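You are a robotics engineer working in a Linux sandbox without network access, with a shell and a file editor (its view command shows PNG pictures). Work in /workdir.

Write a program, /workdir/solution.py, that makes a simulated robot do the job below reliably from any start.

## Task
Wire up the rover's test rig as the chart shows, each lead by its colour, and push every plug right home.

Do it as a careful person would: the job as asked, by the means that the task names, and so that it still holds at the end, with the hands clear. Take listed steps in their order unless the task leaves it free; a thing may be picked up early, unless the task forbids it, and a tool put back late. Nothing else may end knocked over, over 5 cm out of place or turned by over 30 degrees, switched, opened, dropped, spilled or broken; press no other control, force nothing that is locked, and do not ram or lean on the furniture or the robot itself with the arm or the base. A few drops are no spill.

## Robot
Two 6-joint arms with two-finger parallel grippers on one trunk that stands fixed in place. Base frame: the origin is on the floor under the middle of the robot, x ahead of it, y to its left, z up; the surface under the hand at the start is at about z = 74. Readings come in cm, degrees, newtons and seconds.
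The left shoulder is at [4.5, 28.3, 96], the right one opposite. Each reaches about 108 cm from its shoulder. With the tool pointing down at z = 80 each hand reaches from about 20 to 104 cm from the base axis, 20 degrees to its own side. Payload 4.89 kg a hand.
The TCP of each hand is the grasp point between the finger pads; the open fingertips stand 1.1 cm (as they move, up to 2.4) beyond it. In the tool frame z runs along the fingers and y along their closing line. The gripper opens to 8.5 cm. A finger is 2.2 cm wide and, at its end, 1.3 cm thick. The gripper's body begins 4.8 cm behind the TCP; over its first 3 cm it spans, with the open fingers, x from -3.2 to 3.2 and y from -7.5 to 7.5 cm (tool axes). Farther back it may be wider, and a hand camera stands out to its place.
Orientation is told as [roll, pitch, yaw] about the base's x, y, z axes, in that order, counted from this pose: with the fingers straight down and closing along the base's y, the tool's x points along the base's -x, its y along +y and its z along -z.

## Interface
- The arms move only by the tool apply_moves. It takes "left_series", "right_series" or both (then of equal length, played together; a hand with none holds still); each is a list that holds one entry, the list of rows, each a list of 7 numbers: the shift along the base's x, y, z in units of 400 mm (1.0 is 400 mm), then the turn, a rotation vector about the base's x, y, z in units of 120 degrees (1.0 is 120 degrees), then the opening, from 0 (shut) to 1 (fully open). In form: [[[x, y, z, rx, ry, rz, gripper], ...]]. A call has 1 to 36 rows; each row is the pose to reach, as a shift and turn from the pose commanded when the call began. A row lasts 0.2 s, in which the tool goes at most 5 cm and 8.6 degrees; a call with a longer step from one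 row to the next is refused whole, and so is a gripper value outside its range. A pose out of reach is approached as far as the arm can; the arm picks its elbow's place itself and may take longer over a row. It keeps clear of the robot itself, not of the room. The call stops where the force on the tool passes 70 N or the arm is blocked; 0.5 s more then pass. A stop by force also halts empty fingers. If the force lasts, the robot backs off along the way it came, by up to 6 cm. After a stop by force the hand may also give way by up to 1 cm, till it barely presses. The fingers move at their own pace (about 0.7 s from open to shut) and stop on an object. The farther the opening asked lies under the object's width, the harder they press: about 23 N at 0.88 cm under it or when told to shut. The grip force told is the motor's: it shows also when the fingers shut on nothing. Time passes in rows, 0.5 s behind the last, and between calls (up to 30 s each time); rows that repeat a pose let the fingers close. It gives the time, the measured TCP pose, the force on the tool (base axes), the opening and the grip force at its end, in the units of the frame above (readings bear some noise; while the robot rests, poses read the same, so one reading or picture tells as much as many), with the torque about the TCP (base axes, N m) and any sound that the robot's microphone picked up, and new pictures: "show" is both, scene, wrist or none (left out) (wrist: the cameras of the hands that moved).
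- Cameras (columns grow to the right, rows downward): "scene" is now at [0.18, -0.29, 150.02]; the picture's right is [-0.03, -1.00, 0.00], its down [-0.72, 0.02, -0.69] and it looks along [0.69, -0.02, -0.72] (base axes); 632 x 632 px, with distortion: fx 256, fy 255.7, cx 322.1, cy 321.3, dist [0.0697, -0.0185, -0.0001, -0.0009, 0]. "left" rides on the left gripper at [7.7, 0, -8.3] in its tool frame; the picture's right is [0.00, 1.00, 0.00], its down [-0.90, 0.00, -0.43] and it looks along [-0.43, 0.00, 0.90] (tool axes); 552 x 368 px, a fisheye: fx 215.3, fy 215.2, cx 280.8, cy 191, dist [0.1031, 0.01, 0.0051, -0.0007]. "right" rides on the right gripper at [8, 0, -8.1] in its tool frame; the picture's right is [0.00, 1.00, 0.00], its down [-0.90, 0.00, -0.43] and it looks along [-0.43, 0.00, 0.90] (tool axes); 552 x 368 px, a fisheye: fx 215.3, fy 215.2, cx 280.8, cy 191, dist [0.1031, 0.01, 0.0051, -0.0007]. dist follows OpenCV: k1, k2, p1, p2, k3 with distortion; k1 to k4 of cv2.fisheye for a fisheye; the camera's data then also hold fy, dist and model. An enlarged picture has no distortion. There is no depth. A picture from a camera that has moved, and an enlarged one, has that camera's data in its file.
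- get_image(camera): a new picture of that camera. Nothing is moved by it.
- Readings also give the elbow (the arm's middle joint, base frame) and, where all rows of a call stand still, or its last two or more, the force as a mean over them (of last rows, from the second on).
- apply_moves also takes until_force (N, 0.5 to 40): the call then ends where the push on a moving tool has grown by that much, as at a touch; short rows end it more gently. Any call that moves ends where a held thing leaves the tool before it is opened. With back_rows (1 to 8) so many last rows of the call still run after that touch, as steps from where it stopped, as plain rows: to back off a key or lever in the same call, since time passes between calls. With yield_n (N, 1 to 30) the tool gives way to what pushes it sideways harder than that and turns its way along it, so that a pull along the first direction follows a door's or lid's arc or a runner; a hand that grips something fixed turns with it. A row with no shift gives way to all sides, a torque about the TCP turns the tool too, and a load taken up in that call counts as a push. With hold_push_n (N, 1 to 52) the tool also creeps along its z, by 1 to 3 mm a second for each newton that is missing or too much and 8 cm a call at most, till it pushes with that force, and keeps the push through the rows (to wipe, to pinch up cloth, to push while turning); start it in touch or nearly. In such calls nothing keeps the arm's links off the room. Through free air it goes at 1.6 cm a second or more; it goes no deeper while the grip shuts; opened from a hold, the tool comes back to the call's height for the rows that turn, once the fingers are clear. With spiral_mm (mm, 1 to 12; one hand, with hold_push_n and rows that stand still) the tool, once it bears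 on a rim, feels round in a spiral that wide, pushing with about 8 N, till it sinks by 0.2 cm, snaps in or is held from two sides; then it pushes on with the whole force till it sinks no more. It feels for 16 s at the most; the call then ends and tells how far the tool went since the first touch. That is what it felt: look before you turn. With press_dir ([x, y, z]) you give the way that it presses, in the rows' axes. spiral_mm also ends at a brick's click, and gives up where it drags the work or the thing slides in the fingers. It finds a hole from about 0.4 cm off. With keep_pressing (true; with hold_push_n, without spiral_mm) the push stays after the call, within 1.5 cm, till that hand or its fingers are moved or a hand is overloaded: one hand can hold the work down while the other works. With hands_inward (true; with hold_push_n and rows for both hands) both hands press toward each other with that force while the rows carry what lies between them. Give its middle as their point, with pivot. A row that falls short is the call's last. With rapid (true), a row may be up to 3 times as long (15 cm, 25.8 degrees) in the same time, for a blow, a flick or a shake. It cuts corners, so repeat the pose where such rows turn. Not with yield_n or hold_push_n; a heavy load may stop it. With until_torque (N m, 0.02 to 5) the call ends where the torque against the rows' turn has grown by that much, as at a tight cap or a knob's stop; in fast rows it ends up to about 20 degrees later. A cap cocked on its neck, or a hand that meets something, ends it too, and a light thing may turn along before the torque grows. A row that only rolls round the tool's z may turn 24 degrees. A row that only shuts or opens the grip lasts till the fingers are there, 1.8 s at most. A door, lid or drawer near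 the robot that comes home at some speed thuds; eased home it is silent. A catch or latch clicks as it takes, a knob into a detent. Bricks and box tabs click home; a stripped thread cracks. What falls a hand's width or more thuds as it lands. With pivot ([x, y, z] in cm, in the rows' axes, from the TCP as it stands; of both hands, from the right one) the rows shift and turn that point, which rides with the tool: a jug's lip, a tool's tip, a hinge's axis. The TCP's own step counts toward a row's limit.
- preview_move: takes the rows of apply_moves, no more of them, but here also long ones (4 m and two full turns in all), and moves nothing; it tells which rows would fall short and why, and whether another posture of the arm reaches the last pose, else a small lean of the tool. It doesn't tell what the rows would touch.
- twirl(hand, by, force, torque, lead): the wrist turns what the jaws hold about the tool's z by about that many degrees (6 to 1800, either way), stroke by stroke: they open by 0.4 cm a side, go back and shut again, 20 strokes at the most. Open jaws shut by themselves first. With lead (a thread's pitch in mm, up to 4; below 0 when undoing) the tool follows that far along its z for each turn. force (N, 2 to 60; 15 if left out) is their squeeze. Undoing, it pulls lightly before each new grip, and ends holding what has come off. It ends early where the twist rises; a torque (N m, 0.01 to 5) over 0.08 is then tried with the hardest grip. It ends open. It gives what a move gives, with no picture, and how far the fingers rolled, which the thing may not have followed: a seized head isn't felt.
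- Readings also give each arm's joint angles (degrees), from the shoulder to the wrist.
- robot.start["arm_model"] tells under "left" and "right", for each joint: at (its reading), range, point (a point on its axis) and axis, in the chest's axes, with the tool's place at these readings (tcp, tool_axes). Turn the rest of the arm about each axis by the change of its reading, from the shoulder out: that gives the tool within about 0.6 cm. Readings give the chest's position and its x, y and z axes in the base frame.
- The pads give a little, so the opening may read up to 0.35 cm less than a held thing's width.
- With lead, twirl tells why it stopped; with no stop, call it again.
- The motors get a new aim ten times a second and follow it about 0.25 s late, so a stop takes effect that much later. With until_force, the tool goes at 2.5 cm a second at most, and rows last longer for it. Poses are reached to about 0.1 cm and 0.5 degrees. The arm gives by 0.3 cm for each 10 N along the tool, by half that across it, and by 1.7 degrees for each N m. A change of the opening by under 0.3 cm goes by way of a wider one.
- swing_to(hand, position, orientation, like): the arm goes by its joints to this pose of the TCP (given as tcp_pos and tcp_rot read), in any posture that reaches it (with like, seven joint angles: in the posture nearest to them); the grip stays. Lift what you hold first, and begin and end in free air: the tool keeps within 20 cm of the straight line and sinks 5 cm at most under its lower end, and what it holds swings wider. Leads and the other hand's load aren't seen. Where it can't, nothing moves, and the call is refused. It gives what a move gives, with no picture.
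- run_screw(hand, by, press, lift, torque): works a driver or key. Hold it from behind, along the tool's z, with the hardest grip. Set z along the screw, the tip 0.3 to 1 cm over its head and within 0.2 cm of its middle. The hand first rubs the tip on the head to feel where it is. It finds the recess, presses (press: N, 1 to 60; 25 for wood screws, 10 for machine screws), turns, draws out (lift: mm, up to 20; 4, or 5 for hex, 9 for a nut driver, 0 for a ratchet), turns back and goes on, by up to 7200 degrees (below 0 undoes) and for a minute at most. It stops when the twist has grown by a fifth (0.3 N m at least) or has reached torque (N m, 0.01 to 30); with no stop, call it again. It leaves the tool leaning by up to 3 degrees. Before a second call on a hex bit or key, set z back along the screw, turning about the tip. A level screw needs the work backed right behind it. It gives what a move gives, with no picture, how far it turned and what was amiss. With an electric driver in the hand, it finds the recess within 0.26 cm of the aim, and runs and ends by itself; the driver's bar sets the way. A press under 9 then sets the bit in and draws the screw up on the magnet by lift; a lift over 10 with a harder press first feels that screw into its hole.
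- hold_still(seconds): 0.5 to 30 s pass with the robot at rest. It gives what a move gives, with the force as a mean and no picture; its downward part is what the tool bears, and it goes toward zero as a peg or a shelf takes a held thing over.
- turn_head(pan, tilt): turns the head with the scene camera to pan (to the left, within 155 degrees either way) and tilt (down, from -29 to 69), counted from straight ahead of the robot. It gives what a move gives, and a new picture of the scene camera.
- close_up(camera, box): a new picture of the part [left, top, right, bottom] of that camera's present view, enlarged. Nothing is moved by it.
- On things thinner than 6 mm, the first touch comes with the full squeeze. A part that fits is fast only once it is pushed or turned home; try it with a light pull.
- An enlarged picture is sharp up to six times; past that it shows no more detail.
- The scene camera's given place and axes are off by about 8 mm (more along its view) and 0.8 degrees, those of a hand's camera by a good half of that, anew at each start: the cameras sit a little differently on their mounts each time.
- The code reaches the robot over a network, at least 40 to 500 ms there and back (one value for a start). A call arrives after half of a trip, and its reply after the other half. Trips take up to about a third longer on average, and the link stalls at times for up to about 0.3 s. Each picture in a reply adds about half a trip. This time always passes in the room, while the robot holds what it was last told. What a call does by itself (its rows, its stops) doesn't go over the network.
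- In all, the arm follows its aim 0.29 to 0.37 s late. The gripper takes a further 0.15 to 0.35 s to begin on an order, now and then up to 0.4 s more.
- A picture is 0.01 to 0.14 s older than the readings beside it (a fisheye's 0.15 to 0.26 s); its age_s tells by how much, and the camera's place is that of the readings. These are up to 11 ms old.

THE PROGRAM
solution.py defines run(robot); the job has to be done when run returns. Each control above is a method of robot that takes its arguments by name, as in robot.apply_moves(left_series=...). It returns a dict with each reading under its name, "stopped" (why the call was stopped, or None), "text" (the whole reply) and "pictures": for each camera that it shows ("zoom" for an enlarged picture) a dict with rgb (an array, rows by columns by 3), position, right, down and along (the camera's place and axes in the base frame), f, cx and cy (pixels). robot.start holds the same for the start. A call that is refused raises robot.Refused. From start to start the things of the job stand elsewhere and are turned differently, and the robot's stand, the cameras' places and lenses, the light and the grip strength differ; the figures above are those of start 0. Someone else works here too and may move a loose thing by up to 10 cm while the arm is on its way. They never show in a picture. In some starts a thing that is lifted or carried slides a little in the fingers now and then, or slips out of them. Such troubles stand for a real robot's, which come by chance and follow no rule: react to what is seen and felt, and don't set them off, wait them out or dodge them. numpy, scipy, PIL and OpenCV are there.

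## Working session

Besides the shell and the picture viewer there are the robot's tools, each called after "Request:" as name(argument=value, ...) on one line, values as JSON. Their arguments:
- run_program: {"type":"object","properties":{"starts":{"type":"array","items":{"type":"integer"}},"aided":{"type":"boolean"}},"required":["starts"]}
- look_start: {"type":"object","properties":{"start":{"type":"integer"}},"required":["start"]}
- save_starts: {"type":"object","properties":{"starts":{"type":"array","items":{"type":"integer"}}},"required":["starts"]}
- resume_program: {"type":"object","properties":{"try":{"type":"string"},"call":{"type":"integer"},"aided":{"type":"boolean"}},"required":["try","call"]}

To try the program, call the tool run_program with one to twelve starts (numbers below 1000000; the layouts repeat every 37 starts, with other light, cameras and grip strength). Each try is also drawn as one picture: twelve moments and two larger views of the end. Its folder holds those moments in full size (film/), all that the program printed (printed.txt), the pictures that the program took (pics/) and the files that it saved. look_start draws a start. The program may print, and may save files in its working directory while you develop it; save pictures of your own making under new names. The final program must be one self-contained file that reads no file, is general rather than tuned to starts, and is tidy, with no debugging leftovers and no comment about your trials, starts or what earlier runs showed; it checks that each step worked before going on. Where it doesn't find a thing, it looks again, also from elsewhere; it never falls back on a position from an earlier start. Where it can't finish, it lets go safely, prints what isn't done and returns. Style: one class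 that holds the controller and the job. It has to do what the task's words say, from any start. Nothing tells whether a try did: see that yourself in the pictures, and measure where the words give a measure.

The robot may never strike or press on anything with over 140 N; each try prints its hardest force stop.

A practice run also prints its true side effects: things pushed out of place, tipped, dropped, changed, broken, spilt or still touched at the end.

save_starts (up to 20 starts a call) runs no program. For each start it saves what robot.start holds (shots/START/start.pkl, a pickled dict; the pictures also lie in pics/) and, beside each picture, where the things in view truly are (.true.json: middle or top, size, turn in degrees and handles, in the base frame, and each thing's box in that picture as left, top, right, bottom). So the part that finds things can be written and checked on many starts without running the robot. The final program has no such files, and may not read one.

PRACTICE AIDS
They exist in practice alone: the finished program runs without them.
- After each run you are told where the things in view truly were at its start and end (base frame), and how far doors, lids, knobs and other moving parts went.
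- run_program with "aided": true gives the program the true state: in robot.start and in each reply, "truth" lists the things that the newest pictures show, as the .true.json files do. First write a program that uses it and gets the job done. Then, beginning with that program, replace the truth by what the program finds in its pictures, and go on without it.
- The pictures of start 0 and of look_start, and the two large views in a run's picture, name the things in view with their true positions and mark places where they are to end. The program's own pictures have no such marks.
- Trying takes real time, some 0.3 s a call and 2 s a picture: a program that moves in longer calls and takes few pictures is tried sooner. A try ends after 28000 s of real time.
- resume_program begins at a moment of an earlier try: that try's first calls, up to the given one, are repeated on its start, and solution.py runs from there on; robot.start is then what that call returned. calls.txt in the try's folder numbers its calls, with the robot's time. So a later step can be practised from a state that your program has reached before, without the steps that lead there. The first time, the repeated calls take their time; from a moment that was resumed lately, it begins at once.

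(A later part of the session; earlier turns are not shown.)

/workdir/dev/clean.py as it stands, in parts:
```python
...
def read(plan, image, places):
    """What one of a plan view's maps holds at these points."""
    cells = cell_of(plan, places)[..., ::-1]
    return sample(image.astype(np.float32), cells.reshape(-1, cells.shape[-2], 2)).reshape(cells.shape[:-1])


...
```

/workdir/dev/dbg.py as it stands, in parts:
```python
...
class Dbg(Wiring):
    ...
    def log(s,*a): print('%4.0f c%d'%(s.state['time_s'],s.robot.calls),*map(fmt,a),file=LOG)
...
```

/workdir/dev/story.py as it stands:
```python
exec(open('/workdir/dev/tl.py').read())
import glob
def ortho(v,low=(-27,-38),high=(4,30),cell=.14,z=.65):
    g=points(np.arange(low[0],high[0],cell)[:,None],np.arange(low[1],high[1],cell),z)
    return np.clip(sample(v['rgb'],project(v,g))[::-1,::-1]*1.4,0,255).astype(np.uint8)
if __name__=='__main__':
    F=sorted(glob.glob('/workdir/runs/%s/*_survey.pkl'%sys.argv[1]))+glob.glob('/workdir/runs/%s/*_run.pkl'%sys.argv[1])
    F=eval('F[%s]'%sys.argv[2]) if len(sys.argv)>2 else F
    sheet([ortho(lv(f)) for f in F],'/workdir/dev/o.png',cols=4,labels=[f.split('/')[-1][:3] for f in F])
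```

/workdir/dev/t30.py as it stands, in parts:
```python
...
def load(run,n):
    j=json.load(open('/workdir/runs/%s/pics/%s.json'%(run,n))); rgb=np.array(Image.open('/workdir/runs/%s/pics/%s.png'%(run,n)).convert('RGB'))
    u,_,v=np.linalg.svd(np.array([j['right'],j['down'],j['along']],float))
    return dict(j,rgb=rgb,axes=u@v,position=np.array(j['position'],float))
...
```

Request:
run_program(starts=[1133,1134,1135,1136,1137,1138,1139,1140,1141,2243,2251,2227], aided=true)

```text
start 1133: the program ran to its end; ended at 973 s after 466 calls; force stops 0; side effects: none; picture: runs/038_start1133/film.png
truly, at the start (base frame, cm): white lead middle [53.5, 22.2, 74.3]; white plug middle [66.0, 24.4, 74.6], turned -93.0 degrees; white plug middle [65.8, 18.8, 74.6], turned -93.0 degrees; blue lead middle [54.3, 33.3, 74.3]; blue plug middle [65.5, 39.3, 74.6], turned -75.0 degrees; blue plug middle [67.0, 33.9, 74.6], turned -75.0 degrees; yellow lead middle [58.3, 1.6, 74.3]; yellow plug middle [71.0, -0.6, 74.6], turned -112.0 degrees; yellow plug middle [68.9, -5.8, 74.6], turned -113.0 degrees; green lead middle [52.7, 10.3, 74.3]; green plug middle [65.6, 10.7, 74.6], turned -93.0 degrees; green plug middle [64.7, 5.8, 74.6], turned -100.0 degrees; red lead middle [48.6, -20.7, 74.3]; red plug middle [60.1, -15.1, 74.6], turned -77.0 degrees; red plug middle [61.4, -20.6, 74.6], turned -77.0 degrees
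truly, at the end (base frame, cm): white lead middle [61.1, 25.0, 75.3]; white plug middle [72.9, 34.0, 76.8], turned -90.0 degrees; white plug middle [72.9, 19.1, 76.8], turned -90.0 degrees; blue lead middle [60.9, 22.1, 75.5]; blue plug middle [72.9, 26.0, 76.8], turned -90.0 degrees; blue plug middle [72.9, 15.3, 76.8], turned -90.0 degrees; yellow lead middle [61.1, 3.3, 75.3]; yellow plug middle [73.1, 11.5, 76.8], turned -90.0 degrees; yellow plug middle [73.1, -3.0, 76.8], turned -90.0 degrees; green lead middle [61.5, -0.2, 75.4]; green plug middle [73.1, 7.7, 76.8], turned -90.0 degrees; green plug middle [73.2, -11.0, 76.8], turned -90.0 degrees; red lead middle [61.8, -7.4, 75.3]; red plug middle [72.9, 3.9, 76.7], turned -90.0 degrees; red plug middle [73.0, -19.0, 76.8], turned -90.0 degrees
stress False throw False
All ten plugs are home.
t=973 []

start 1134: the program ran to its end; ended at 991 s after 439 calls; force stops 0; side effects: none; picture: runs/038_start1134/film.png
truly, at the start (base frame, cm): white lead middle [48.9, 10.1, 74.3]; white plug middle [61.2, 9.5, 74.6], turned -102.0 degrees; white plug middle [60.7, 4.6, 74.6], turned -105.0 degrees; blue lead middle [46.2, 14.4, 74.4]; blue plug middle [56.7, 21.9, 74.6], turned -67.0 degrees; blue plug middle [58.7, 16.7, 74.6], turned -66.0 degrees; yellow lead middle [55.0, -14.6, 74.3]; yellow plug middle [67.6, -12.1, 74.6], turned -92.0 degrees; yellow plug middle [67.5, -17.7, 74.6], turned -92.0 degrees; green lead middle [55.4, -6.0, 74.3]; green plug middle [67.5, -1.7, 74.6], turned -83.0 degrees; green plug middle [68.2, -7.2, 74.6], turned -83.0 degrees; red lead middle [47.5, -29.5, 74.3]; red plug middle [57.7, -21.8, 74.6], turned -66.0 degrees; red plug middle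 [60.0, -26.9, 74.6], turned -66.0 degrees
truly, at the end (base frame, cm): white lead middle [61.0, 16.4, 75.3]; white plug middle [72.9, 24.0, 76.8], turned -90.0 degrees; white plug middle [72.9, 9.1, 76.8], turned -90.0 degrees; blue lead middle [60.7, 10.3, 75.4]; blue plug middle [72.9, 16.0, 76.8], turned -90.0 degrees; blue plug middle [72.9, 5.3, 76.8], turned -90.0 degrees; yellow lead middle [61.2, -6.8, 75.3]; yellow plug middle [73.1, 1.5, 76.8], turned -90.0 degrees; yellow plug middle [73.1, -13.0, 76.8], turned -90.0 degrees; green lead middle [61.5, -10.4, 75.4]; green plug middle [73.1, -2.3, 76.8], turned -90.0 degrees; green plug middle [73.1, -21.0, 76.8], turned -90.0 degrees; red lead middle [61.9, -17.6, 75.4]; red plug middle [73.0, -6.1, 76.8], turned -90.0 degrees; red plug middle [73.0, -29.0, 76.8], turned -90.0 degrees
stress False throw False
All ten plugs are home.
t=991 []

start 1135: the program ran to its end; ended at 1037 s after 476 calls; force stops 0; side effects: none; picture: runs/038_start1135/film.png
truly, at the start (base frame, cm): white lead middle [60.4, 15.2, 74.3]; white plug middle [73.1, 16.4, 74.6], turned -97.0 degrees; white plug middle [72.4, 10.8, 74.6], turned -97.0 degrees; blue lead middle [51.2, 22.3, 74.3]; blue plug middle [63.2, 26.6, 74.6], turned -83.0 degrees; blue plug middle [63.9, 21.0, 74.6], turned -83.0 degrees; yellow lead middle [54.0, -10.1, 74.4]; yellow plug middle [66.5, -6.8, 74.6], turned -88.0 degrees; yellow plug middle [66.7, -12.4, 74.6], turned -88.0 degrees; green lead middle [62.8, -6.2, 74.3]; green plug middle [75.3, -2.7, 74.6], turned -87.0 degrees; green plug middle [75.6, -8.3, 74.6], turned -87.0 degrees; red lead middle [58.9, -26.1, 74.3]; red plug middle [70.6, -21.1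, 74.6], turned -80.0 degrees; red plug middle [71.6, -26.6, 74.6], turned -80.0 degrees
truly, at the end (base frame, cm): white lead middle [66.2, 19.7, 75.3]; white plug middle [77.9, 29.0, 76.8], turned -90.0 degrees; white plug middle [77.9, 14.1, 76.8], turned -90.0 degrees; blue lead middle [65.8, 16.6, 75.4]; blue plug middle [77.9, 21.0, 76.8], turned -90.0 degrees; blue plug middle [77.9, 10.3, 76.8], turned -90.0 degrees; yellow lead middle [66.0, -0.4, 75.3]; yellow plug middle [78.1, 6.5, 76.8], turned -90.0 degrees; yellow plug middle [78.1, -8.0, 76.8], turned -90.0 degrees; green lead middle [66.3, -6.8, 75.3]; green plug middle [78.1, 2.7, 76.8], turned -90.0 degrees; green plug middle [78.1, -16.0, 76.8], turned -90.0 degrees; red lead middle [66.8, -12.5, 75.5]; red plug middle [78.0, -1.1, 76.8], turned -90.0 degrees; red plug middle [78.0, -24.0, 76.8], turned -90.0 degrees
stress False throw False
All ten plugs are home.
t=1036 ['RADIO unit']

start 1136: the program ran to its end; ended at 888 s after 437 calls; force stops 0; side effects: none; picture: runs/038_start1136/film.png
truly, at the start (base frame, cm): white lead middle [57.9, 6.3, 74.3]; white plug middle [67.0, 15.2, 74.6], turned -58.0 degrees; white plug middle [70.0, 10.5, 74.7], turned -59.0 degrees; blue lead middle [61.2, 30.9, 74.3]; blue plug middle [73.4, 27.2, 74.6], turned -120.0 degrees; blue plug middle [70.7, 22.4, 74.6], turned -120.0 degrees; yellow lead middle [56.3, -9.3, 74.3]; yellow plug middle [68.6, -5.6, 74.6], turned -86.0 degrees; yellow plug middle [69.1, -11.2, 74.6], turned -86.0 degrees; green lead middle [58.3, 6.9, 74.5]; green plug middle [72.0, 4.5, 74.6], turned -102.0 degrees; green plug middle [67.3, -1.0, 74.7], turned -111.0 degrees; red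 lead middle [59.0, -26.4, 74.3]; red plug middle [70.3, -20.4, 74.6], turned -75.0 degrees; red plug middle [71.8, -25.8, 74.6], turned -75.0 degrees
truly, at the end (base frame, cm): white lead middle [66.2, 19.9, 75.3]; white plug middle [77.9, 29.0, 76.8], turned -90.0 degrees; white plug middle [77.9, 14.1, 76.8], turned -90.0 degrees; blue lead middle [65.8, 16.9, 75.4]; blue plug middle [77.9, 21.0, 76.8], turned -90.0 degrees; blue plug middle [78.0, 10.3, 76.8], turned -90.0 degrees; yellow lead middle [66.2, -1.7, 75.3]; yellow plug middle [78.1, 6.5, 76.8], turned -90.0 degrees; yellow plug middle [78.1, -8.0, 76.8], turned -90.0 degrees; green lead middle [66.5, -5.3, 75.4]; green plug middle [78.1, 2.7, 76.8], turned -90.0 degrees; green plug middle [78.1, -16.0, 76.8], turned -90.0 degrees; red lead middle [66.8, -12.5, 75.5]; red plug middle [78.0, -1.1, 76.8], turned -90.0 degrees; red plug middle [78.0, -24.0, 76.8], turned -90.0 degrees
stress False throw False
All ten plugs are home.
t=888 []

start 1137: the program ran to its end; ended at 1050 s after 460 calls; force stops 0; side effects: none; picture: runs/038_start1137/film.png
truly, at the start (base frame, cm): white lead middle [56.2, 4.1, 74.4]; white plug middle [68.6, 1.3, 74.6], turned -118.0 degrees; white plug middle [66.1, -4.0, 74.7], turned -114.0 degrees; blue lead middle [61.5, 3.4, 74.4]; blue plug middle [70.9, 11.8, 74.6], turned -64.0 degrees; blue plug middle [73.9, 6.9, 74.6], turned -60.0 degrees; yellow lead middle [55.8, -25.3, 74.3]; yellow plug middle [68.2, -21.6, 74.6], turned -86.0 degrees; yellow plug middle [68.6, -27.2, 74.6], turned -86.0 degrees; green lead middle [59.1, -10.5, 74.3]; green plug middle [72.0, -10.3, 74.6], turned -101.0 degrees; green plug middle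 [70.9, -15.8, 74.6], turned -101.0 degrees; red lead middle [50.2, -32.7, 74.2]; red plug middle [63.0, -33.1, 74.6], turned -104.0 degrees; red plug middle [61.6, -38.5, 74.6], turned -104.0 degrees
truly, at the end (base frame, cm): white lead middle [66.2, 5.0, 75.4]; white plug middle [77.9, 14.0, 76.8], turned -90.0 degrees; white plug middle [77.9, -0.8, 76.8], turned -90.0 degrees; blue lead middle [65.8, 1.8, 75.4]; blue plug middle [77.9, 6.0, 76.9], turned -90.0 degrees; blue plug middle [77.9, -4.6, 76.8], turned -91.0 degrees; yellow lead middle [66.2, -16.8, 75.3]; yellow plug middle [78.1, -8.5, 76.8], turned -90.0 degrees; yellow plug middle [78.2, -23.0, 76.8], turned -90.0 degrees; green lead middle [66.5, -20.5, 75.4]; green plug middle [78.2, -12.3, 76.8], turned -90.0 degrees; green plug middle [78.2, -30.9, 76.8], turned -90.0 degrees; red lead middle [66.9, -27.4, 75.4]; red plug middle [78.0, -16.1, 76.8], turned -90.0 degrees; red plug middle [78.0, -39.0, 76.8], turned -90.0 degrees
stress False throw False
All ten plugs are home.
t=1049 []

start 1138: the program ran to its end; ended at 942 s after 412 calls; force stops 0; side effects: none; picture: runs/038_start1138/film.png
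truly, at the start (base frame, cm): white lead middle [62.2, 27.0, 74.3]; white plug middle [74.3, 22.9, 74.6], turned -122.0 degrees; white plug middle [71.3, 18.2, 74.6], turned -126.0 degrees; blue lead middle [57.1, 38.0, 74.3]; blue plug middle [70.0, 36.8, 74.6], turned -102.0 degrees; blue plug middle [68.5, 34.8, 74.6], turned -92.0 degrees; yellow lead middle [53.8, -6.7, 74.4]; yellow plug middle [66.9, -3.4, 74.6], turned -85.0 degrees; yellow plug middle [65.6, -6.3, 74.7], turned -73.0 degrees; green lead middle [60.5, 4.4, 74.3]; green plug middle [71.8, 10.8, 74.6], turned -73.0 degrees; green plug middle [73.4, 5.4, 74.6], turned -73.0 degrees; red lead middle [55.0, -11.6, 74.4]; red plug middle [67.3, -15.8, 74.6], turned -117.0 degrees; red plug middle [64.3, -19.6, 74.6], turned -118.0 degrees
truly, at the end (base frame, cm): white lead middle [66.0, 26.4, 75.3]; white plug middle [77.9, 34.0, 76.8], turned -90.0 degrees; white plug middle [77.9, 19.1, 76.8], turned -90.0 degrees; blue lead middle [65.7, 20.3, 75.4]; blue plug middle [77.9, 26.0, 76.8], turned -90.0 degrees; blue plug middle [77.9, 15.3, 76.8], turned -90.0 degrees; yellow lead middle [66.8, 3.4, 75.5]; yellow plug middle [78.1, 11.5, 76.8], turned -90.0 degrees; yellow plug middle [78.1, -3.0, 76.8], turned -90.0 degrees; green lead middle [66.4, -0.6, 75.3]; green plug middle [78.1, 7.7, 76.8], turned -90.0 degrees; green plug middle [78.1, -11.0, 76.8], turned -90.0 degrees; red lead middle [67.0, -6.4, 75.9]; red plug middle [78.0, 3.9, 76.8], turned -90.0 degrees; red plug middle [78.0, -19.0, 76.8], turned -90.0 degrees
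stress False throw False
All ten plugs are home.
t=942 []

start 1139: the program ran to its end; ended at 892 s after 428 calls; force stops 0; side effects: none; picture: runs/038_start1139/film.png
truly, at the start (base frame, cm): white lead middle [64.6, -1.8, 74.4]; white plug middle [76.6, 2.6, 74.6], turned -82.0 degrees; white plug middle [77.3, -3.0, 74.7], turned -82.0 degrees; blue lead middle [64.2, 10.4, 74.3]; blue plug middle [76.2, 14.8, 74.6], turned -83.0 degrees; blue plug middle [76.9, 9.2, 74.6], turned -83.0 degrees; yellow lead middle [67.8, -23.0, 74.3]; yellow plug middle [80.3, -19.8, 74.6], turned -88.0 degrees; yellow plug middle [80.5, -25.4, 74.6], turned -88.0 degrees; green lead middle [72.6, -6.5, 74.3]; green plug middle [85.3, -8.9, 74.6], turned -113.0 degrees; green plug middle [83.1, -14.0, 74.6], turned -113.0 degrees; red lead middle [66.5, -32.6, 74.3]; red plug middle [79.0, -35.0, 74.6], turned -113.0 degrees; red plug middle [76.8, -40.1, 74.6], turned -113.0 degrees
truly, at the end (base frame, cm): white lead middle [76.2, 4.7, 75.3]; white plug middle [87.9, 14.0, 76.8], turned -90.0 degrees; white plug middle [88.0, -0.9, 76.8], turned -90.0 degrees; blue lead middle [75.8, 1.7, 75.4]; blue plug middle [87.9, 6.0, 76.8], turned -90.0 degrees; blue plug middle [87.9, -4.7, 76.8], turned -90.0 degrees; yellow lead middle [76.1, -16.7, 75.3]; yellow plug middle [88.1, -8.5, 76.8], turned -90.0 degrees; yellow plug middle [88.1, -23.0, 76.8], turned -90.0 degrees; green lead middle [76.5, -20.2, 75.4]; green plug middle [88.1, -12.3, 76.8], turned -90.0 degrees; green plug middle [88.1, -31.0, 76.8], turned -90.0 degrees; red lead middle [76.8, -27.5, 75.5]; red plug middle [88.0, -16.1, 76.8], turned -90.0 degrees; red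 plug middle [87.9, -39.0, 76.9], turned -90.0 degrees
stress False throw False
All ten plugs are home.
t=891 []

start 1140: the program ran to its end; ended at 889 s after 445 calls; force stops 0; side effects: none; picture: runs/038_start1140/film.png
truly, at the start (base frame, cm): white lead middle [64.9, 3.5, 74.3]; white plug middle [77.5, 2.6, 74.6], turned -109.0 degrees; white plug middle [75.7, -2.7, 74.6], turned -109.0 degrees; blue lead middle [54.8, 4.3, 74.2]; blue plug middle [65.9, 10.6, 74.6], turned -73.0 degrees; blue plug middle [67.5, 5.2, 74.6], turned -73.0 degrees; yellow lead middle [65.8, -16.6, 74.4]; yellow plug middle [77.3, -22.1, 74.6], turned -122.0 degrees; yellow plug middle [74.2, -26.4, 74.6], turned -130.0 degrees; green lead middle [63.9, -11.1, 74.4]; green plug middle [77.0, -11.5, 74.6], turned -96.0 degrees; green plug middle [75.6, -15.5, 74.7], turned -96.0 degrees; red lead middle [57.8, -34.9, 74.3]; red plug middle [70.4, -33.0, 74.6], turned -94.0 degrees; red plug middle [70.0, -38.5, 74.6], turned -94.0 degrees
truly, at the end (base frame, cm): white lead middle [71.3, 4.7, 75.3]; white plug middle [82.9, 14.0, 76.8], turned -89.0 degrees; white plug middle [82.9, -0.8, 76.8], turned -90.0 degrees; blue lead middle [70.7, 1.3, 75.4]; blue plug middle [82.9, 6.0, 76.8], turned -90.0 degrees; blue plug middle [82.9, -4.6, 76.8], turned -90.0 degrees; yellow lead middle [71.0, -15.4, 75.2]; yellow plug middle [83.1, -8.5, 76.8], turned -90.0 degrees; yellow plug middle [83.2, -22.9, 76.8], turned -90.0 degrees; green lead middle [71.3, -21.8, 75.4]; green plug middle [83.2, -12.3, 76.8], turned -90.0 degrees; green plug middle [83.2, -31.0, 76.8], turned -90.0 degrees; red lead middle [71.9, -27.5, 75.4]; red plug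 middle [83.0, -16.1, 76.8], turned -90.0 degrees; red plug middle [83.0, -39.0, 76.8], turned -90.0 degrees
stress False throw False
All ten plugs are home.
t=889 []

start 1141: the program ran to its end; ended at 1382 s after 614 calls; force stops 0; side effects: none; picture: runs/038_start1141/film.png
truly, at the start (base frame, cm): white lead middle [66.7, 8.2, 74.4]; white plug middle [79.3, 10.0, 74.6], turned -93.0 degrees; white plug middle [78.8, 5.0, 74.6], turned -94.0 degrees; blue lead middle [70.1, 23.0, 74.3]; blue plug middle [82.7, 25.0, 74.6], turned -93.0 degrees; blue plug middle [82.3, 19.4, 74.6], turned -93.0 degrees; yellow lead middle [65.1, -10.6, 74.3]; yellow plug middle [77.8, -13.0, 74.6], turned -113.0 degrees; yellow plug middle [75.6, -18.1, 74.6], turned -113.0 degrees; green lead middle [67.2, 1.2, 74.4]; green plug middle [80.0, -0.4, 74.6], turned -109.0 degrees; green plug middle [78.1, -5.8, 74.6], turned -111.0 degrees; red lead middle [70.8, -34.4, 74.3]; red plug middle [81.5, -27.5, 74.6], turned -70.0 degrees; red plug middle [83.4, -32.7, 74.6], turned -70.0 degrees
truly, at the end (base frame, cm): white lead middle [81.0, 10.7, 75.7]; white plug middle [87.9, 24.0, 76.8], turned -90.0 degrees; white plug middle [87.9, 9.1, 76.8], turned -90.0 degrees; blue lead middle [75.7, 10.4, 75.4]; blue plug middle [87.9, 16.0, 76.8], turned -90.0 degrees; blue plug middle [87.9, 5.3, 76.8], turned -90.0 degrees; yellow lead middle [76.0, -5.5, 75.2]; yellow plug middle [88.1, 1.5, 76.8], turned -90.0 degrees; yellow plug middle [88.1, -13.0, 76.8], turned -90.0 degrees; green lead middle [77.8, -8.5, 75.3]; green plug middle [88.1, -2.3, 76.8], turned -90.0 degrees; green plug middle [88.1, -21.0, 76.8], turned -90.0 degrees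; red lead middle [76.8, -17.4, 75.4]; red plug middle [88.0, -6.1, 76.8], turned -90.0 degrees; red plug middle [88.0, -29.0, 76.8], turned -90.0 degrees
stress False throw False
All ten plugs are home.
t=1382 ['GPS unit', 'GPS unit', 'DRIVE', 'DRIVE', 'DRIVE', 'DRIVE']

start 2243: the program ran to its end; ended at 1021 s after 476 calls; force stops 0; side effects: none; picture: runs/038_start2243/film.png
truly, at the start (base frame, cm): white lead middle [53.5, 22.2, 74.3]; white plug middle [66.0, 24.4, 74.6], turned -93.0 degrees; white plug middle [65.8, 18.8, 74.6], turned -93.0 degrees; blue lead middle [54.3, 33.3, 74.3]; blue plug middle [65.5, 39.3, 74.6], turned -75.0 degrees; blue plug middle [67.0, 33.9, 74.6], turned -75.0 degrees; yellow lead middle [58.3, 1.6, 74.3]; yellow plug middle [71.0, -0.6, 74.6], turned -112.0 degrees; yellow plug middle [68.9, -5.8, 74.6], turned -113.0 degrees; green lead middle [52.7, 10.3, 74.3]; green plug middle [65.6, 10.7, 74.6], turned -93.0 degrees; green plug middle [64.7, 5.8, 74.6], turned -100.0 degrees; red lead middle [48.6, -20.7, 74.3]; red plug middle [60.1, -15.1, 74.6], turned -77.0 degrees; red plug middle [61.4, -20.6, 74.6], turned -77.0 degrees
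truly, at the end (base frame, cm): white lead middle [61.1, 25.0, 75.3]; white plug middle [72.9, 34.0, 76.8], turned -90.0 degrees; white plug middle [72.9, 19.1, 76.8], turned -90.0 degrees; blue lead middle [60.8, 22.1, 75.5]; blue plug middle [72.9, 26.0, 76.9], turned -90.0 degrees; blue plug middle [72.9, 15.3, 76.8], turned -90.0 degrees; yellow lead middle [61.0, 4.4, 75.3]; yellow plug middle [73.1, 11.5, 76.8], turned -90.0 degrees; yellow plug middle [73.1, -3.0, 76.8], turned -90.0 degrees; green lead middle [61.3, -1.8, 75.2]; green plug middle [73.1, 7.7, 76.8], turned -90.0 degrees; green plug middle [73.1, -11.0, 76.8], turned -90.0 degrees; red lead middle [61.8, -7.4, 75.5]; red plug middle [73.0, 3.9, 76.8], turned -90.0 degrees; red plug middle [73.0, -19.0, 76.8], turned -90.0 degrees
stress False throw False
All ten plugs are home.
t=1021 []

start 2251: the program ran to its end; ended at 1037 s after 506 calls; force stops 0; side effects: none; picture: runs/038_start2251/film.png
truly, at the start (base frame, cm): white lead middle [66.7, 8.2, 74.4]; white plug middle [79.3, 10.0, 74.6], turned -93.0 degrees; white plug middle [78.8, 5.0, 74.6], turned -94.0 degrees; blue lead middle [70.1, 23.0, 74.3]; blue plug middle [82.7, 25.0, 74.6], turned -93.0 degrees; blue plug middle [82.3, 19.4, 74.6], turned -93.0 degrees; yellow lead middle [65.1, -10.6, 74.3]; yellow plug middle [77.8, -13.0, 74.6], turned -113.0 degrees; yellow plug middle [75.6, -18.1, 74.6], turned -113.0 degrees; green lead middle [67.2, 1.2, 74.4]; green plug middle [80.0, -0.4, 74.6], turned -109.0 degrees; green plug middle [78.1, -5.8, 74.6], turned -111.0 degrees; red lead middle [70.8, -34.4, 74.3]; red plug middle [81.5, -27.5, 74.6], turned -70.0 degrees; red plug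 middle [83.4, -32.7, 74.6], turned -70.0 degrees
truly, at the end (base frame, cm): white lead middle [76.5, 14.4, 75.4]; white plug middle [88.0, 24.0, 76.8], turned -90.0 degrees; white plug middle [87.9, 9.1, 76.8], turned -90.0 degrees; blue lead middle [75.7, 11.1, 75.5]; blue plug middle [87.9, 16.0, 76.8], turned -90.0 degrees; blue plug middle [87.9, 5.3, 76.9], turned -90.0 degrees; yellow lead middle [76.1, -6.6, 75.3]; yellow plug middle [88.2, 1.5, 76.8], turned -90.0 degrees; yellow plug middle [88.1, -13.0, 76.8], turned -90.0 degrees; green lead middle [76.6, -9.9, 75.3]; green plug middle [88.1, -2.3, 76.8], turned -90.0 degrees; green plug middle [88.1, -21.0, 76.8], turned -90.0 degrees; red lead middle [76.8, -17.4, 75.5]; red plug middle [88.0, -6.1, 76.8], turned -90.0 degrees; red plug middle [88.0, -29.0, 76.8], turned -90.0 degrees
stress False throw False
All ten plugs are home.
t=1037 ['DRIVE', 'CAM']

start 2227: the program ran to its end; ended at 1021 s after 463 calls; force stops 0; side effects: none; picture: runs/038_start2227/film.png
truly, at the start (base frame, cm): white lead middle [71.2, 21.1, 74.3]; white plug middle [83.9, 20.9, 74.6], turned -103.0 degrees; white plug middle [82.6, 15.5, 74.6], turned -103.0 degrees; blue lead middle [63.0, 25.7, 74.4]; blue plug middle [75.8, 25.7, 74.6], turned -103.0 degrees; blue plug middle [74.5, 20.2, 74.6], turned -104.0 degrees; yellow lead middle [63.0, -8.5, 74.3]; yellow plug middle [75.6, -2.3, 74.6], turned -67.0 degrees; yellow plug middle [73.4, -5.7, 74.6], turned -52.0 degrees; green lead middle [72.6, 3.3, 74.3]; green plug middle [84.4, 2.9, 74.6], turned -89.0 degrees; green plug middle [84.5, -2.7, 74.6], turned -89.0 degrees; red lead middle [72.1, -15.8, 74.3]; red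 plug middle [84.8, -14.1, 74.6], turned -95.0 degrees; red plug middle [84.1, -19.5, 74.6], turned -100.0 degrees
truly, at the end (base frame, cm): white lead middle [76.0, 26.6, 75.4]; white plug middle [87.9, 34.0, 76.8], turned -90.0 degrees; white plug middle [87.9, 19.1, 76.8], turned -90.0 degrees; blue lead middle [75.7, 20.1, 75.4]; blue plug middle [87.9, 26.0, 76.9], turned -90.0 degrees; blue plug middle [87.9, 15.3, 76.8], turned -90.0 degrees; yellow lead middle [76.0, 3.6, 75.3]; yellow plug middle [88.1, 11.5, 76.8], turned -90.0 degrees; yellow plug middle [88.1, -3.0, 76.8], turned -90.0 degrees; green lead middle [77.0, 1.0, 75.3]; green plug middle [88.1, 7.7, 76.8], turned -90.0 degrees; green plug middle [88.1, -11.0, 76.8], turned -90.0 degrees; red lead middle [76.8, -7.4, 75.4]; red plug middle [88.0, 3.9, 76.8], turned -90.0 degrees; red plug middle [88.0, -19.0, 76.8], turned -90.0 degrees
stress False throw False
All ten plugs are home.
t=1021 []
```

```bash
cd /workdir/dev; python3 acts.py 038_start1141 | cut -c1-260; python3 story.py 038_start1141
```

```text
1 DRAW_BACK CAMERA unit hov{} grip [-0.12 -0. 0. ] -3.85 1.97 TOW pT0.28 tow=None
4 DRAW_BACK CAM hov{} grip [-0.12 -0. 0. ] -3.86 2.58 TOW pT0.24 tow=None
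7 (GPS unit) w[-10. 8.62] y-3 s0.80 {risk:0.00 room:1.52} hov{} grip [-0.12 -0. 0. ] -2.55 1.41 pT1.80 spot [-10. 9.]
11 (GPS unit) w[-10. 9.12] y-3 s0.76 {risk:0.00 room:2.30} hov{} grip [-0.12 -0. 0. ] -2.50 2.33 pT1.81 spot [-10. 9.]
15 (GPS unit) w[-10.12 9. ] y-3 s0.77 {risk:0.00 room:2.16} hov{} grip [-0.12 -0. 0. ] -4.15 2.11 pT1.80 <F6.80 STOP> HOME
19 (GPS) w[-10.12 3.12] y-6 s0.78 {risk:0.00 room:0.55} hov{green:[0. 0.39]} grip [-0.12 0. 0. ] -5.53 0.54 way [0. 0. 0.] brush=T pT1.78 HOME
24 (DRIVER unit) g[-11.38 -6.88] y-42 s0.77 {risk:0.26 room:2.69} hov{} grip [-0.12 0. 0. ] -43.59 2.53 pT1.81 HOME
28 (DRIVE) g[-1.38 -2.75] y-72 s0.59 {risk:0.00 room:-2.84} hov{} hem grip [-0.9 0. 0. ] -47.00 -2.16 way along None TOW pT0.25 tow=None
31 (DRIVE) g[-7.12 5.88] y-18 s0.69 {risk:0.00 room:0.23} hov{white:[0. 4.97]} grip [-0.12 0. 0. ] -12.00 0.68 way [ 0. -0.25 0. ] brush=T pF2.62
34 (DRIVE) g[-7.38 7. ] y-12 s0.75 {risk:0.00 room:0.96} hov{white:[0. 4.08]} grip [-0.12 0. 0. ] -9.00 0.98 way [ 0. -0.75 0. ] brush=T pF2.60
37 (DRIVE) g[-5.75 8.62] y-3 s0.75 {risk:0.00 room:0.39} hov{white:[0. 3.03]} grip [-0.5 -0. 0. ] -4.39 0.32 TOW pT0.22 tow=None
40 (DRIVE) g[-8. 5.88] y-6 s0.79 {risk:0.00 room:1.59} hov{white:[0. 2.08]} grip [-0.12 -0. 0. ] -6.61 1.82 way [0. 0. 0.] brush=T pT1.79 HOME
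45 (RADIO) y[-11.75 -14.38] y-21 s0.78 {risk:0.17 room:2.05} hov{green:[0. 2.97]} grip [-0.12 -0. 0. ] -23.15 1.94 way [0. 0. 0.] brush=T pT1.78 HOME
50 (RADIO unit) y[-13.62 -19.75] y-39 s0.78 {risk:0.00 room:7.11} hov{green:[0. 0.79]} grip [-0.12 0. 0. ] -41.83 6.91 way [0. 0. 0.] brush=T pT1.82 HOME
55 (CAM) b[-11. 16.5] y-3 s0.83 {risk:0.54 room:4.02} hov{white:[0. 1.65]} grip [-0.12 -0. 0. ] -3.81 3.99 way [0. 0. 0.] brush=T pT1.83 HOME
60 (CAMERA unit) b[-10.5 24.12] y42 s0.85 {risk:0.00 room:2.07} hov{} grip [-0.12 0. 0. ] 42.92 2.06 pT1.79 HOME
64 (POWER) r[-7.75 -29. ] y18 s0.80 {risk:0.19 room:2.07} hov{} grip [-0.12 -0. 0. ] 20.32 2.14 pT1.79 HOME
68 (12 V unit) r[-5.38 -33.88] y-42 s0.78 {risk:0.00 room:1.33} hov{} grip [-0.12 0. 0. ] -41.14 1.53 pT1.81 <F8.90 STOP> HOME
72 pT1.81 pT1.81 pT1.77 pT1.79 pT1.80 pT1.79 pT1.82 pT1.79 pT1.82 pT1.79
```

View /workdir/dev/o.png

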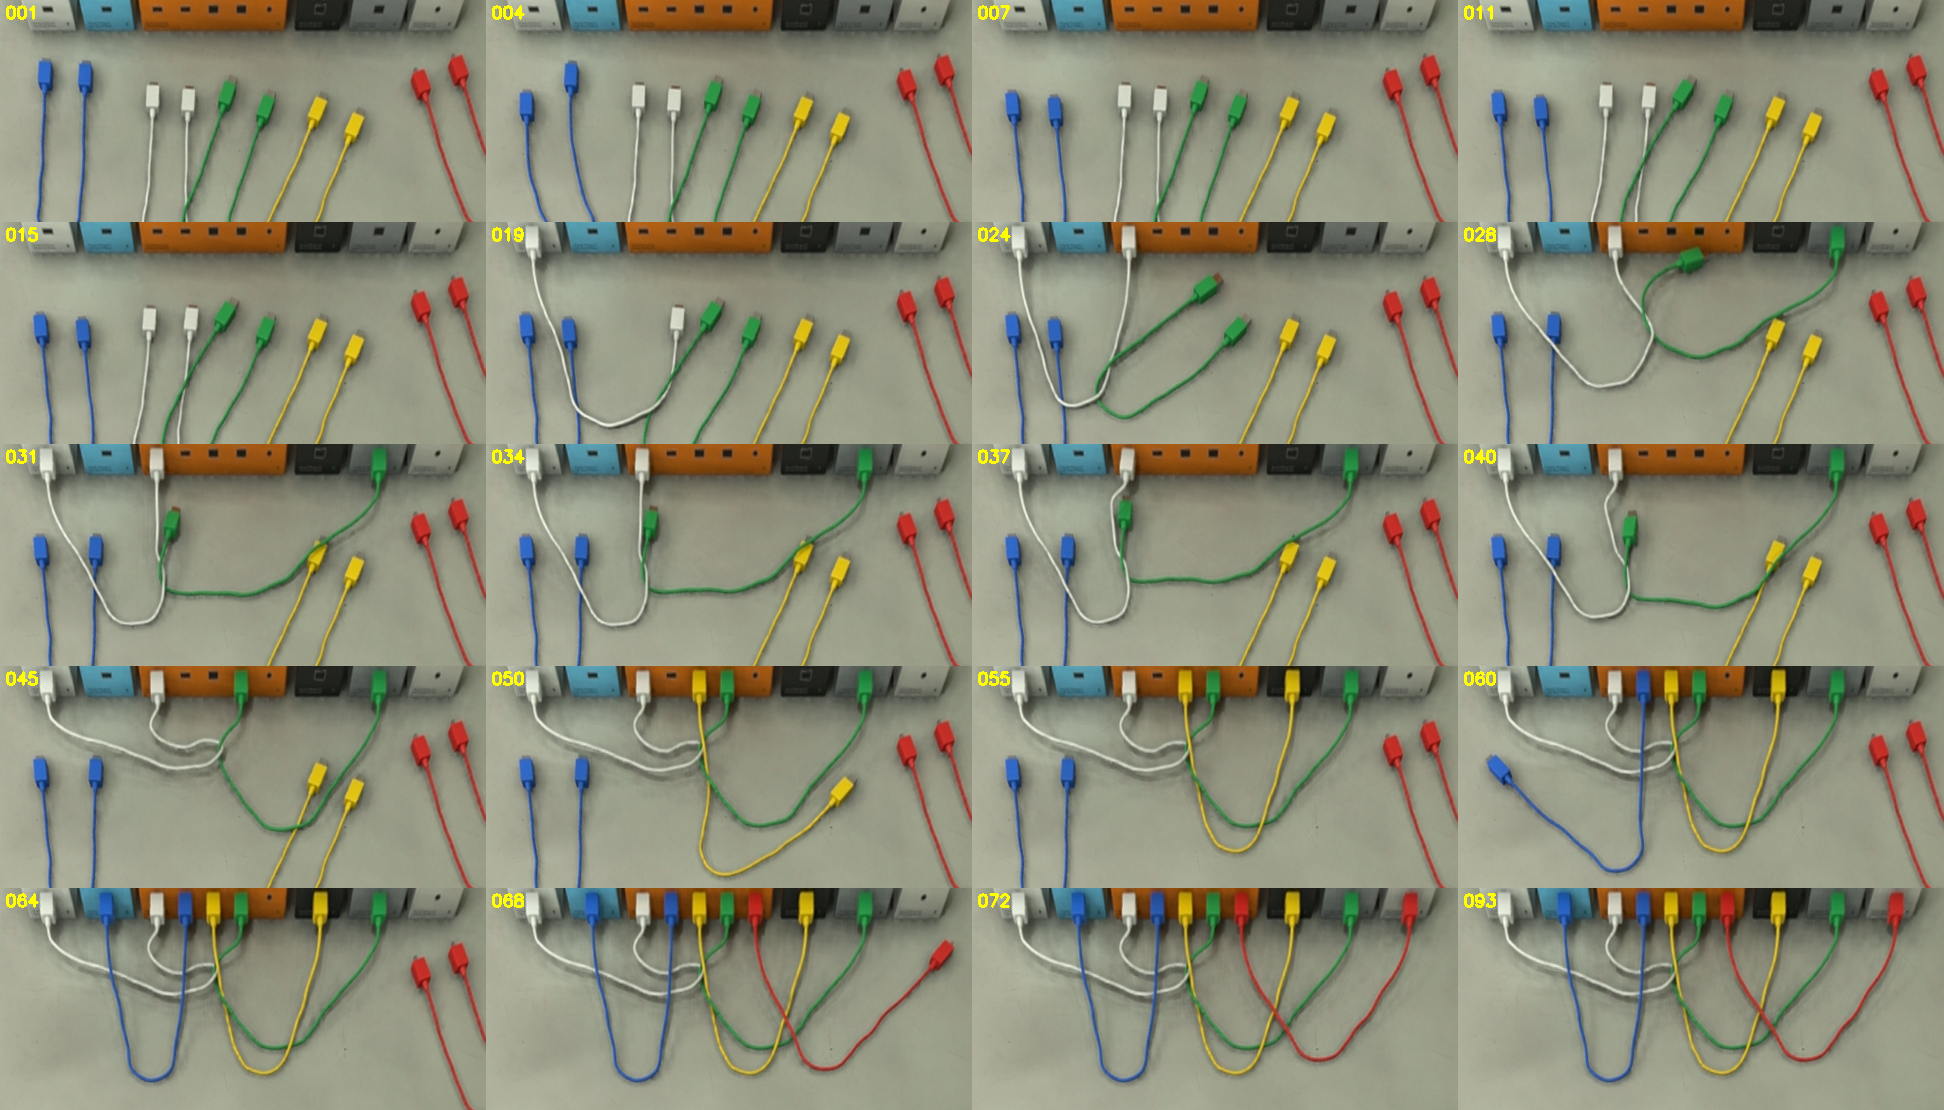

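```bash
cd /workdir/dev; sed -n '/pic 7 survey/,/pic 19 survey/p' ../runs/038_start1141/log.txt | cut -c1-250
```

```text
 151 c65    pic 7 survey
 151 c65 survey 0 (w[-10.     8.62] y-3 s0.80 w[-10.5    3.62] y-3 s0.80 b[-11.    24.25] y6 s0.84 b[-11.62  18.38] y6 s0.84 y[-11.62 -14.38] y-21 s0.78 y[-13.88 -19.5 ] y-21 s0.79 g[-9.5  -1.75] y-18 s0.77 g[-11.38  -7.12] y-18 s0.78 r[ -7.75 -29.  
 151 c65 PLAN (GPS unit) w[-10.     8.62] y-3 s0.80 {risk:0.00 room:1.52}
 157 c67    pic 8 hover
 157 c67      fit_plug fit0.87 [-0.02 -0.06  0.   -0.   -0.    0.45]
 157 c67   hover left 0 w[-10.01   8.53] y-3 s0.87 err[0.1  0.03 0.03] tyaw-3 tilt90 {}  grip [-0.12 -0.    0.  ] -2.55 1.41
 166 c71   pinch left [-10.13   8.53   0.65] R[ 0.   0.  -2.5] 0.14 -> True 1.80 [-10.1    8.42   2.49]
 166 c72    pic 9 grasp
 166 c72      fit_plug fit0.89 [ 0.02  0.04 -0.   -0.   -0.   -0.  ]
 166 c72      fit_plug fit0.91 [ 0.05  0.04 -0.05  0.    0.32  0.  ]
 166 c72   refit ([-0.09  0.04  1.84] R[0. 0. 0.]) err[ 0.11  0.06 -0.07] tyaw-3 tilt90
 182 c78    pic 10 insert
 182 c78      fit_plug fit0.78 [-0.   -0.02  0.   -0.   -0.   -0.  ]
 182 c78      fit_plug fit0.80 [ 0.02 -0.01  0.   -0.    3.34  0.  ]
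 182 c78   refit ([-0.08  0.02  1.84] R[0. 0. 0.]) err[ 0.12  0.04 -0.01] tyaw-0 tilt89
 182 c78      find_socket [0.   0.01 0.03]
 189 c82   free_spot GPS unit 0 left 0 -> [-10.     9.     0.65]
 189 c82 LAY_DOWN left [-10.     9.     0.65] R[ 0.1 -0.4 -0.1]
 211 c86   lay_down -> None
 211 c86   fetch -> False
 214 c88    pic 11 survey
 214 c88 survey 0 (w[-10.     9.12] y-3 s0.76 w[-10.12   3.25] y-6 s0.81 b[-11.    24.25] y6 s0.84 b[-11.5   18.38] y6 s0.84 y[-11.62 -14.38] y-21 s0.78 y[-13.75 -19.62] y-21 s0.78 g[-9.25 -1.62] y-33 s0.77 g[-11.5   -7.25] y-24 s0.77 r[ -7.75 -29.  
 214 c88 PLAN (GPS unit) w[-10.     9.12] y-3 s0.76 {risk:0.00 room:2.30}
 220 c90    pic 12 hover
 220 c90      fit_plug fit0.85 [-0.   -0.03  0.    0.   -0.    0.5 ]
 220 c90   hover left 0 w[-9.99  9.17] y-2 s0.85 err[0.02 0.08 0.03] tyaw-2 tilt90 {}  grip [-0.12 -0.    0.  ] -2.50 2.33
 232 c96   pinch left [-10.11   9.18   0.65] R[ 0.   0.  -2.5] 0.14 -> True 1.81 [-10.02   9.2    2.45]
 232 c97    pic 13 grasp
 232 c97      fit_plug fit0.89 [-0.01  0.01 -0.    0.    0.    0.  ]
 232 c97      fit_plug fit0.89 [ 0.01  0.01 -0.02 -0.    0.08  0.  ]
 232 c97   refit ([-0.03  0.01  1.8 ] R[0. 0. 0.]) err[ 0.02  0.01 -0.07] tyaw-2 tilt90
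 248 c103    pic 14 insert
 248 c103      fit_plug fit0.77 [-0.02  0.01 -0.   -0.    0.   -0.  ]
 248 c103      fit_plug fit0.79 [-0.05  0.01  0.06 -0.    2.17  0.  ]
 248 c103   refit ([-0.02  0.02  1.8 ] R[-0.  0.  0.]) err[ 0.06  0.02 -0.03] tyaw-0 tilt90
 248 c103      find_socket [ 0.   -0.    0.01]
 254 c107   free_spot GPS unit 0 left 0 -> [-10.     9.     0.65]
 254 c107 LAY_DOWN left [-10.     9.     0.65] R[ 0.   0.3 -0.3]
 276 c111   lay_down -> None
 276 c111   fetch -> False
 279 c113    pic 15 survey
 279 c113 survey 0 (w[-10.12   9.  ] y-3 s0.77 w[-10.12   3.25] y-6 s0.82 b[-11.    24.25] y6 s0.84 b[-11.62  18.38] y6 s0.84 y[-11.62 -14.38] y-21 s0.78 y[-13.75 -19.62] y-21 s0.78 g[-9.25 -1.62] y-33 s0.78 g[-11.5   -7.25] y-24 s0.76 r[ -7.75 -29. 
 279 c113 PLAN (GPS unit) w[-10.12   9.  ] y-3 s0.77 {risk:0.00 room:2.16}
 284 c115    pic 16 hover
 284 c115      fit_plug fit0.86 [-0.05 -0.04  0.   -0.   -0.    1.85]
 284 c115   hover left 0 w[-10.17   8.92] y-4 s0.86 err[0.04 0.03 0.03] tyaw-4 tilt90 {}  grip [-0.12 -0.    0.  ] -4.15 2.11
 297 c121   pinch left [-10.29   8.93   0.65] R[ 0.   0.  -4.1] 0.14 -> True 1.80 [-10.34   8.96   2.54]
 297 c122    pic 17 grasp
 297 c122      fit_plug fit0.88 [ 0.02  0.01  0.    0.    0.   -0.  ]
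 297 c122      fit_plug fit0.91 [-0.03  0.    0.07  0.    2.39  0.  ]
 297 c122   refit ([-0.19  0.01  1.89] R[0. 0. 0.]) err[ 0.06 -0.04 -0.07] tyaw-4 tilt90
 312 c128    pic 18 insert
 312 c128      fit_plug fit0.77 [ 0.01  0.01  0.    0.    0.   -0.  ]
 312 c128      fit_plug fit0.79 [-0.01  0.01  0.03 -0.    1.2  -0.  ]
 312 c128   refit ([-0.2   0.01  1.89] R[-0.  0.  0.]) err[0.07 0.04 0.02] tyaw-0 tilt90
 312 c128      find_socket [ 0.   -0.01  0.03]
 320 c131      mv l {until_force:16} ([-1.52 22.52  4.71] R[ 0.   0.9 -0.3]) F [-13.2   -0.49   0.9 ] gap 1.80 None heard: snap
 321 c132      mv l {until_force:6.80} ([-1.52 22.51  4.71] R[-0.   0.8 -0.2]) F [-1.5 -0.2 -0.8] gap 1.80 stopped in row 3 (left hand): the force on the tool changed by as much as was asked; the commanded pose now li
 321 c132   press_home left -> True 1.80 [-1.52 22.51  4.71]
 330 c134   fetch -> True
 333 c136    pic 19 survey
```

```bash
cd /workdir/dev; sed -n '72,86p' ../runs/038_start1141/calls.txt | cut -c1-420; ls ../runs/038_start1141 | head -5; grep -c . ../runs/038_start1141/calls.txt
```

```text
72 166.5 s close_up
73 175.4 s apply_moves
74 177.9 s apply_moves
75 179.3 s apply_moves
76 180.6 s apply_moves
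77 182.0 s apply_moves
78 182.3 s close_up
79 184.5 s apply_moves
80 185.9 s apply_moves
81 187.2 s apply_moves
82 188.6 s apply_moves
83 197.5 s apply_moves
84 201.3 s apply_moves
85 203.0 s apply_moves
86 210.8 s apply_moves
001_survey.pkl
002_hover.pkl
003_tow.pkl
004_survey.pkl
005_hover.pkl
614
```

```bash
cd /workdir/dev; cat > t50.py <<'E'
import glob,re
# insertions given up between the look at the socket and the push
n=0
for f in sorted(glob.glob('/workdir/runs/0[23]*/log.txt')):
    if int(f[14:17])<25: continue
    L=open(f).read().split('\n')
    for i,l in enumerate(L):
        if 'find_socket' in l:
            n+=1
            if 'free_spot' in L[i+1]: print(f[14:-8],i,L[i+1][:90])
print(n)
E
python3 t50.py; grep -m3 "sight scene" ../runs/038_start1141/log.txt
```

```text
038_start1141 44  189 c82   free_spot GPS unit 0 left 0 -> [-10.     9.     0.65]
038_start1141 64  254 c107   free_spot GPS unit 0 left 0 -> [-10.     9.     0.65]
992
  61 c32 sight scene True 10 [89.47  1.51 73.98  0.05] {left:[-0.18  0.22  0.32  0.07 -0.48  0.09] right:[-0.34  0.35 -0.39 -0.73 -0.04  0.4 ] scene:[-0.08 -0.21 -0.28 -0.39 -0.25 -0.99]}
```

```bash
cd /workdir/dev; cat > t51.py <<'E'
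import glob,re,collections,pickle,numpy as np
np.set_printoptions(precision=2,suppress=True)
for f in sorted(glob.glob('/workdir/runs/03[678]*/log.txt')):
    L=open(f).read().split('\n'); c=[]
    for i,l in enumerate(L):
        if 'find_socket' in l and 'until_force:16' in L[i+1]:
            c.append(int(L[i+1].split()[1][1:])-int(l.split()[1][1:])-2)
    print(f[14:-8],''.join(map(str,c)),end=' | ')
print()
for k in ('010','014','018','023'):
    for f in glob.glob('/workdir/runs/038_start1141/%s_insert.pkl'%k):
        d=pickle.load(open(f,'rb')); print(k,d['tcp']['left'][0],d['tcp']['left'][1].round(3).tolist())
E
python3 t51.py
```

```text
036_start1057 1313303303 | 036_start1110 3333303333 | 036_start1111 3033233310 | 036_start1112 3103333333 | 036_start1113 2023313333 | 036_start1114 0303333323 | 036_start1115 3332330133 | 036_start1116 3332333033 | 036_start1117 3323331323 | 036_start1118 3333330333 | 036_start1119 3333333313 | 036_start1120 3332000333 | 037_start1121 3133313233 | 037_start1122 3133133332 | 037_start1123 3333313333 | 037_start1124 3330003333 | 037_start1125 3330331333 | 037_start1126 3233333333 | 037_start1127 3331032303 | 037_start1128 3333033333 | 037_start1129 3333333333 | 037_start1130 3033333233 | 037_start1131 3333313333 | 037_start1132 3233333333 | 038_start1133 3311333313 | 038_start1134 3323130332 | 038_start1135 3303322233 | 038_start1136 3303303031 | 038_start1137 2333333303 | 038_start1138 1100331333 | 038_start1139 3230220331 | 038_start1140 3133311333 | 038_start1141 1123331333 | 038_start2227 3233233331 | 038_start2243 3330313333 | 038_start2251 3033313231 | 
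010 [-4.15 22.51  4.75] [[-1.0, -0.006, 0.0], [-0.006, 1.0, 0.0], [0.0, 0.0, -1.0]]
014 [-4.04 22.59  4.69] [[-1.0, -0.004, -0.007], [-0.004, 1.0, -0.0], [0.007, 0.0, -1.0]]
018 [-4.21 22.51  4.83] [[-1.0, -0.003, -0.005], [-0.003, 1.0, -0.0], [0.005, -0.0, -1.0]]
023 [-4.03  7.5   5.05] [[-1.0, -0.006, 0.0], [-0.006, 1.0, 0.0], [0.0, 0.0, -1.0]]
```

```bash
cd /workdir/dev; cat story.py; cat > t52.py <<'E'
import pickle,cv2,numpy as np,sys,glob
ims=[]
for k in sys.argv[2:]:
    d=pickle.load(open(glob.glob('/workdir/runs/%s/%s_*.pkl'%(sys.argv[1],k))[0],'rb')); im=cv2.imdecode(d['rgb'],1); ims.append(im); print(im.shape)
h=min(i.shape[0] for i in ims)
ims=[i[int(h*.35):h] for i in ims]
cv2.imwrite('o.png',cv2.cvtColor(np.vstack([np.hstack(ims[:2]),np.hstack(ims[2:4])]),cv2.COLOR_RGB2BGR))
E
python3 t52.py 038_start1141 001 011 015 019
```

```text
exec(open('/workdir/dev/tl.py').read())
import glob
def ortho(v,low=(-27,-38),high=(4,30),cell=.14,z=.65):
    g=points(np.arange(low[0],high[0],cell)[:,None],np.arange(low[1],high[1],cell),z)
    return np.clip(sample(v['rgb'],project(v,g))[::-1,::-1]*1.4,0,255).astype(np.uint8)
if __name__=='__main__':
    F=sorted(glob.glob('/workdir/runs/%s/*_survey.pkl'%sys.argv[1]))+glob.glob('/workdir/runs/%s/*_run.pkl'%sys.argv[1])
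    F=eval('F[%s]'%sys.argv[2]) if len(sys.argv)>2 else F
    sheet([ortho(lv(f)) for f in F],'/workdir/dev/o.png',cols=4,labels=[f.split('/')[-1][:3] for f in F])
(632, 632, 3)
(632, 632, 3)
(632, 632, 3)
(632, 632, 3)
```

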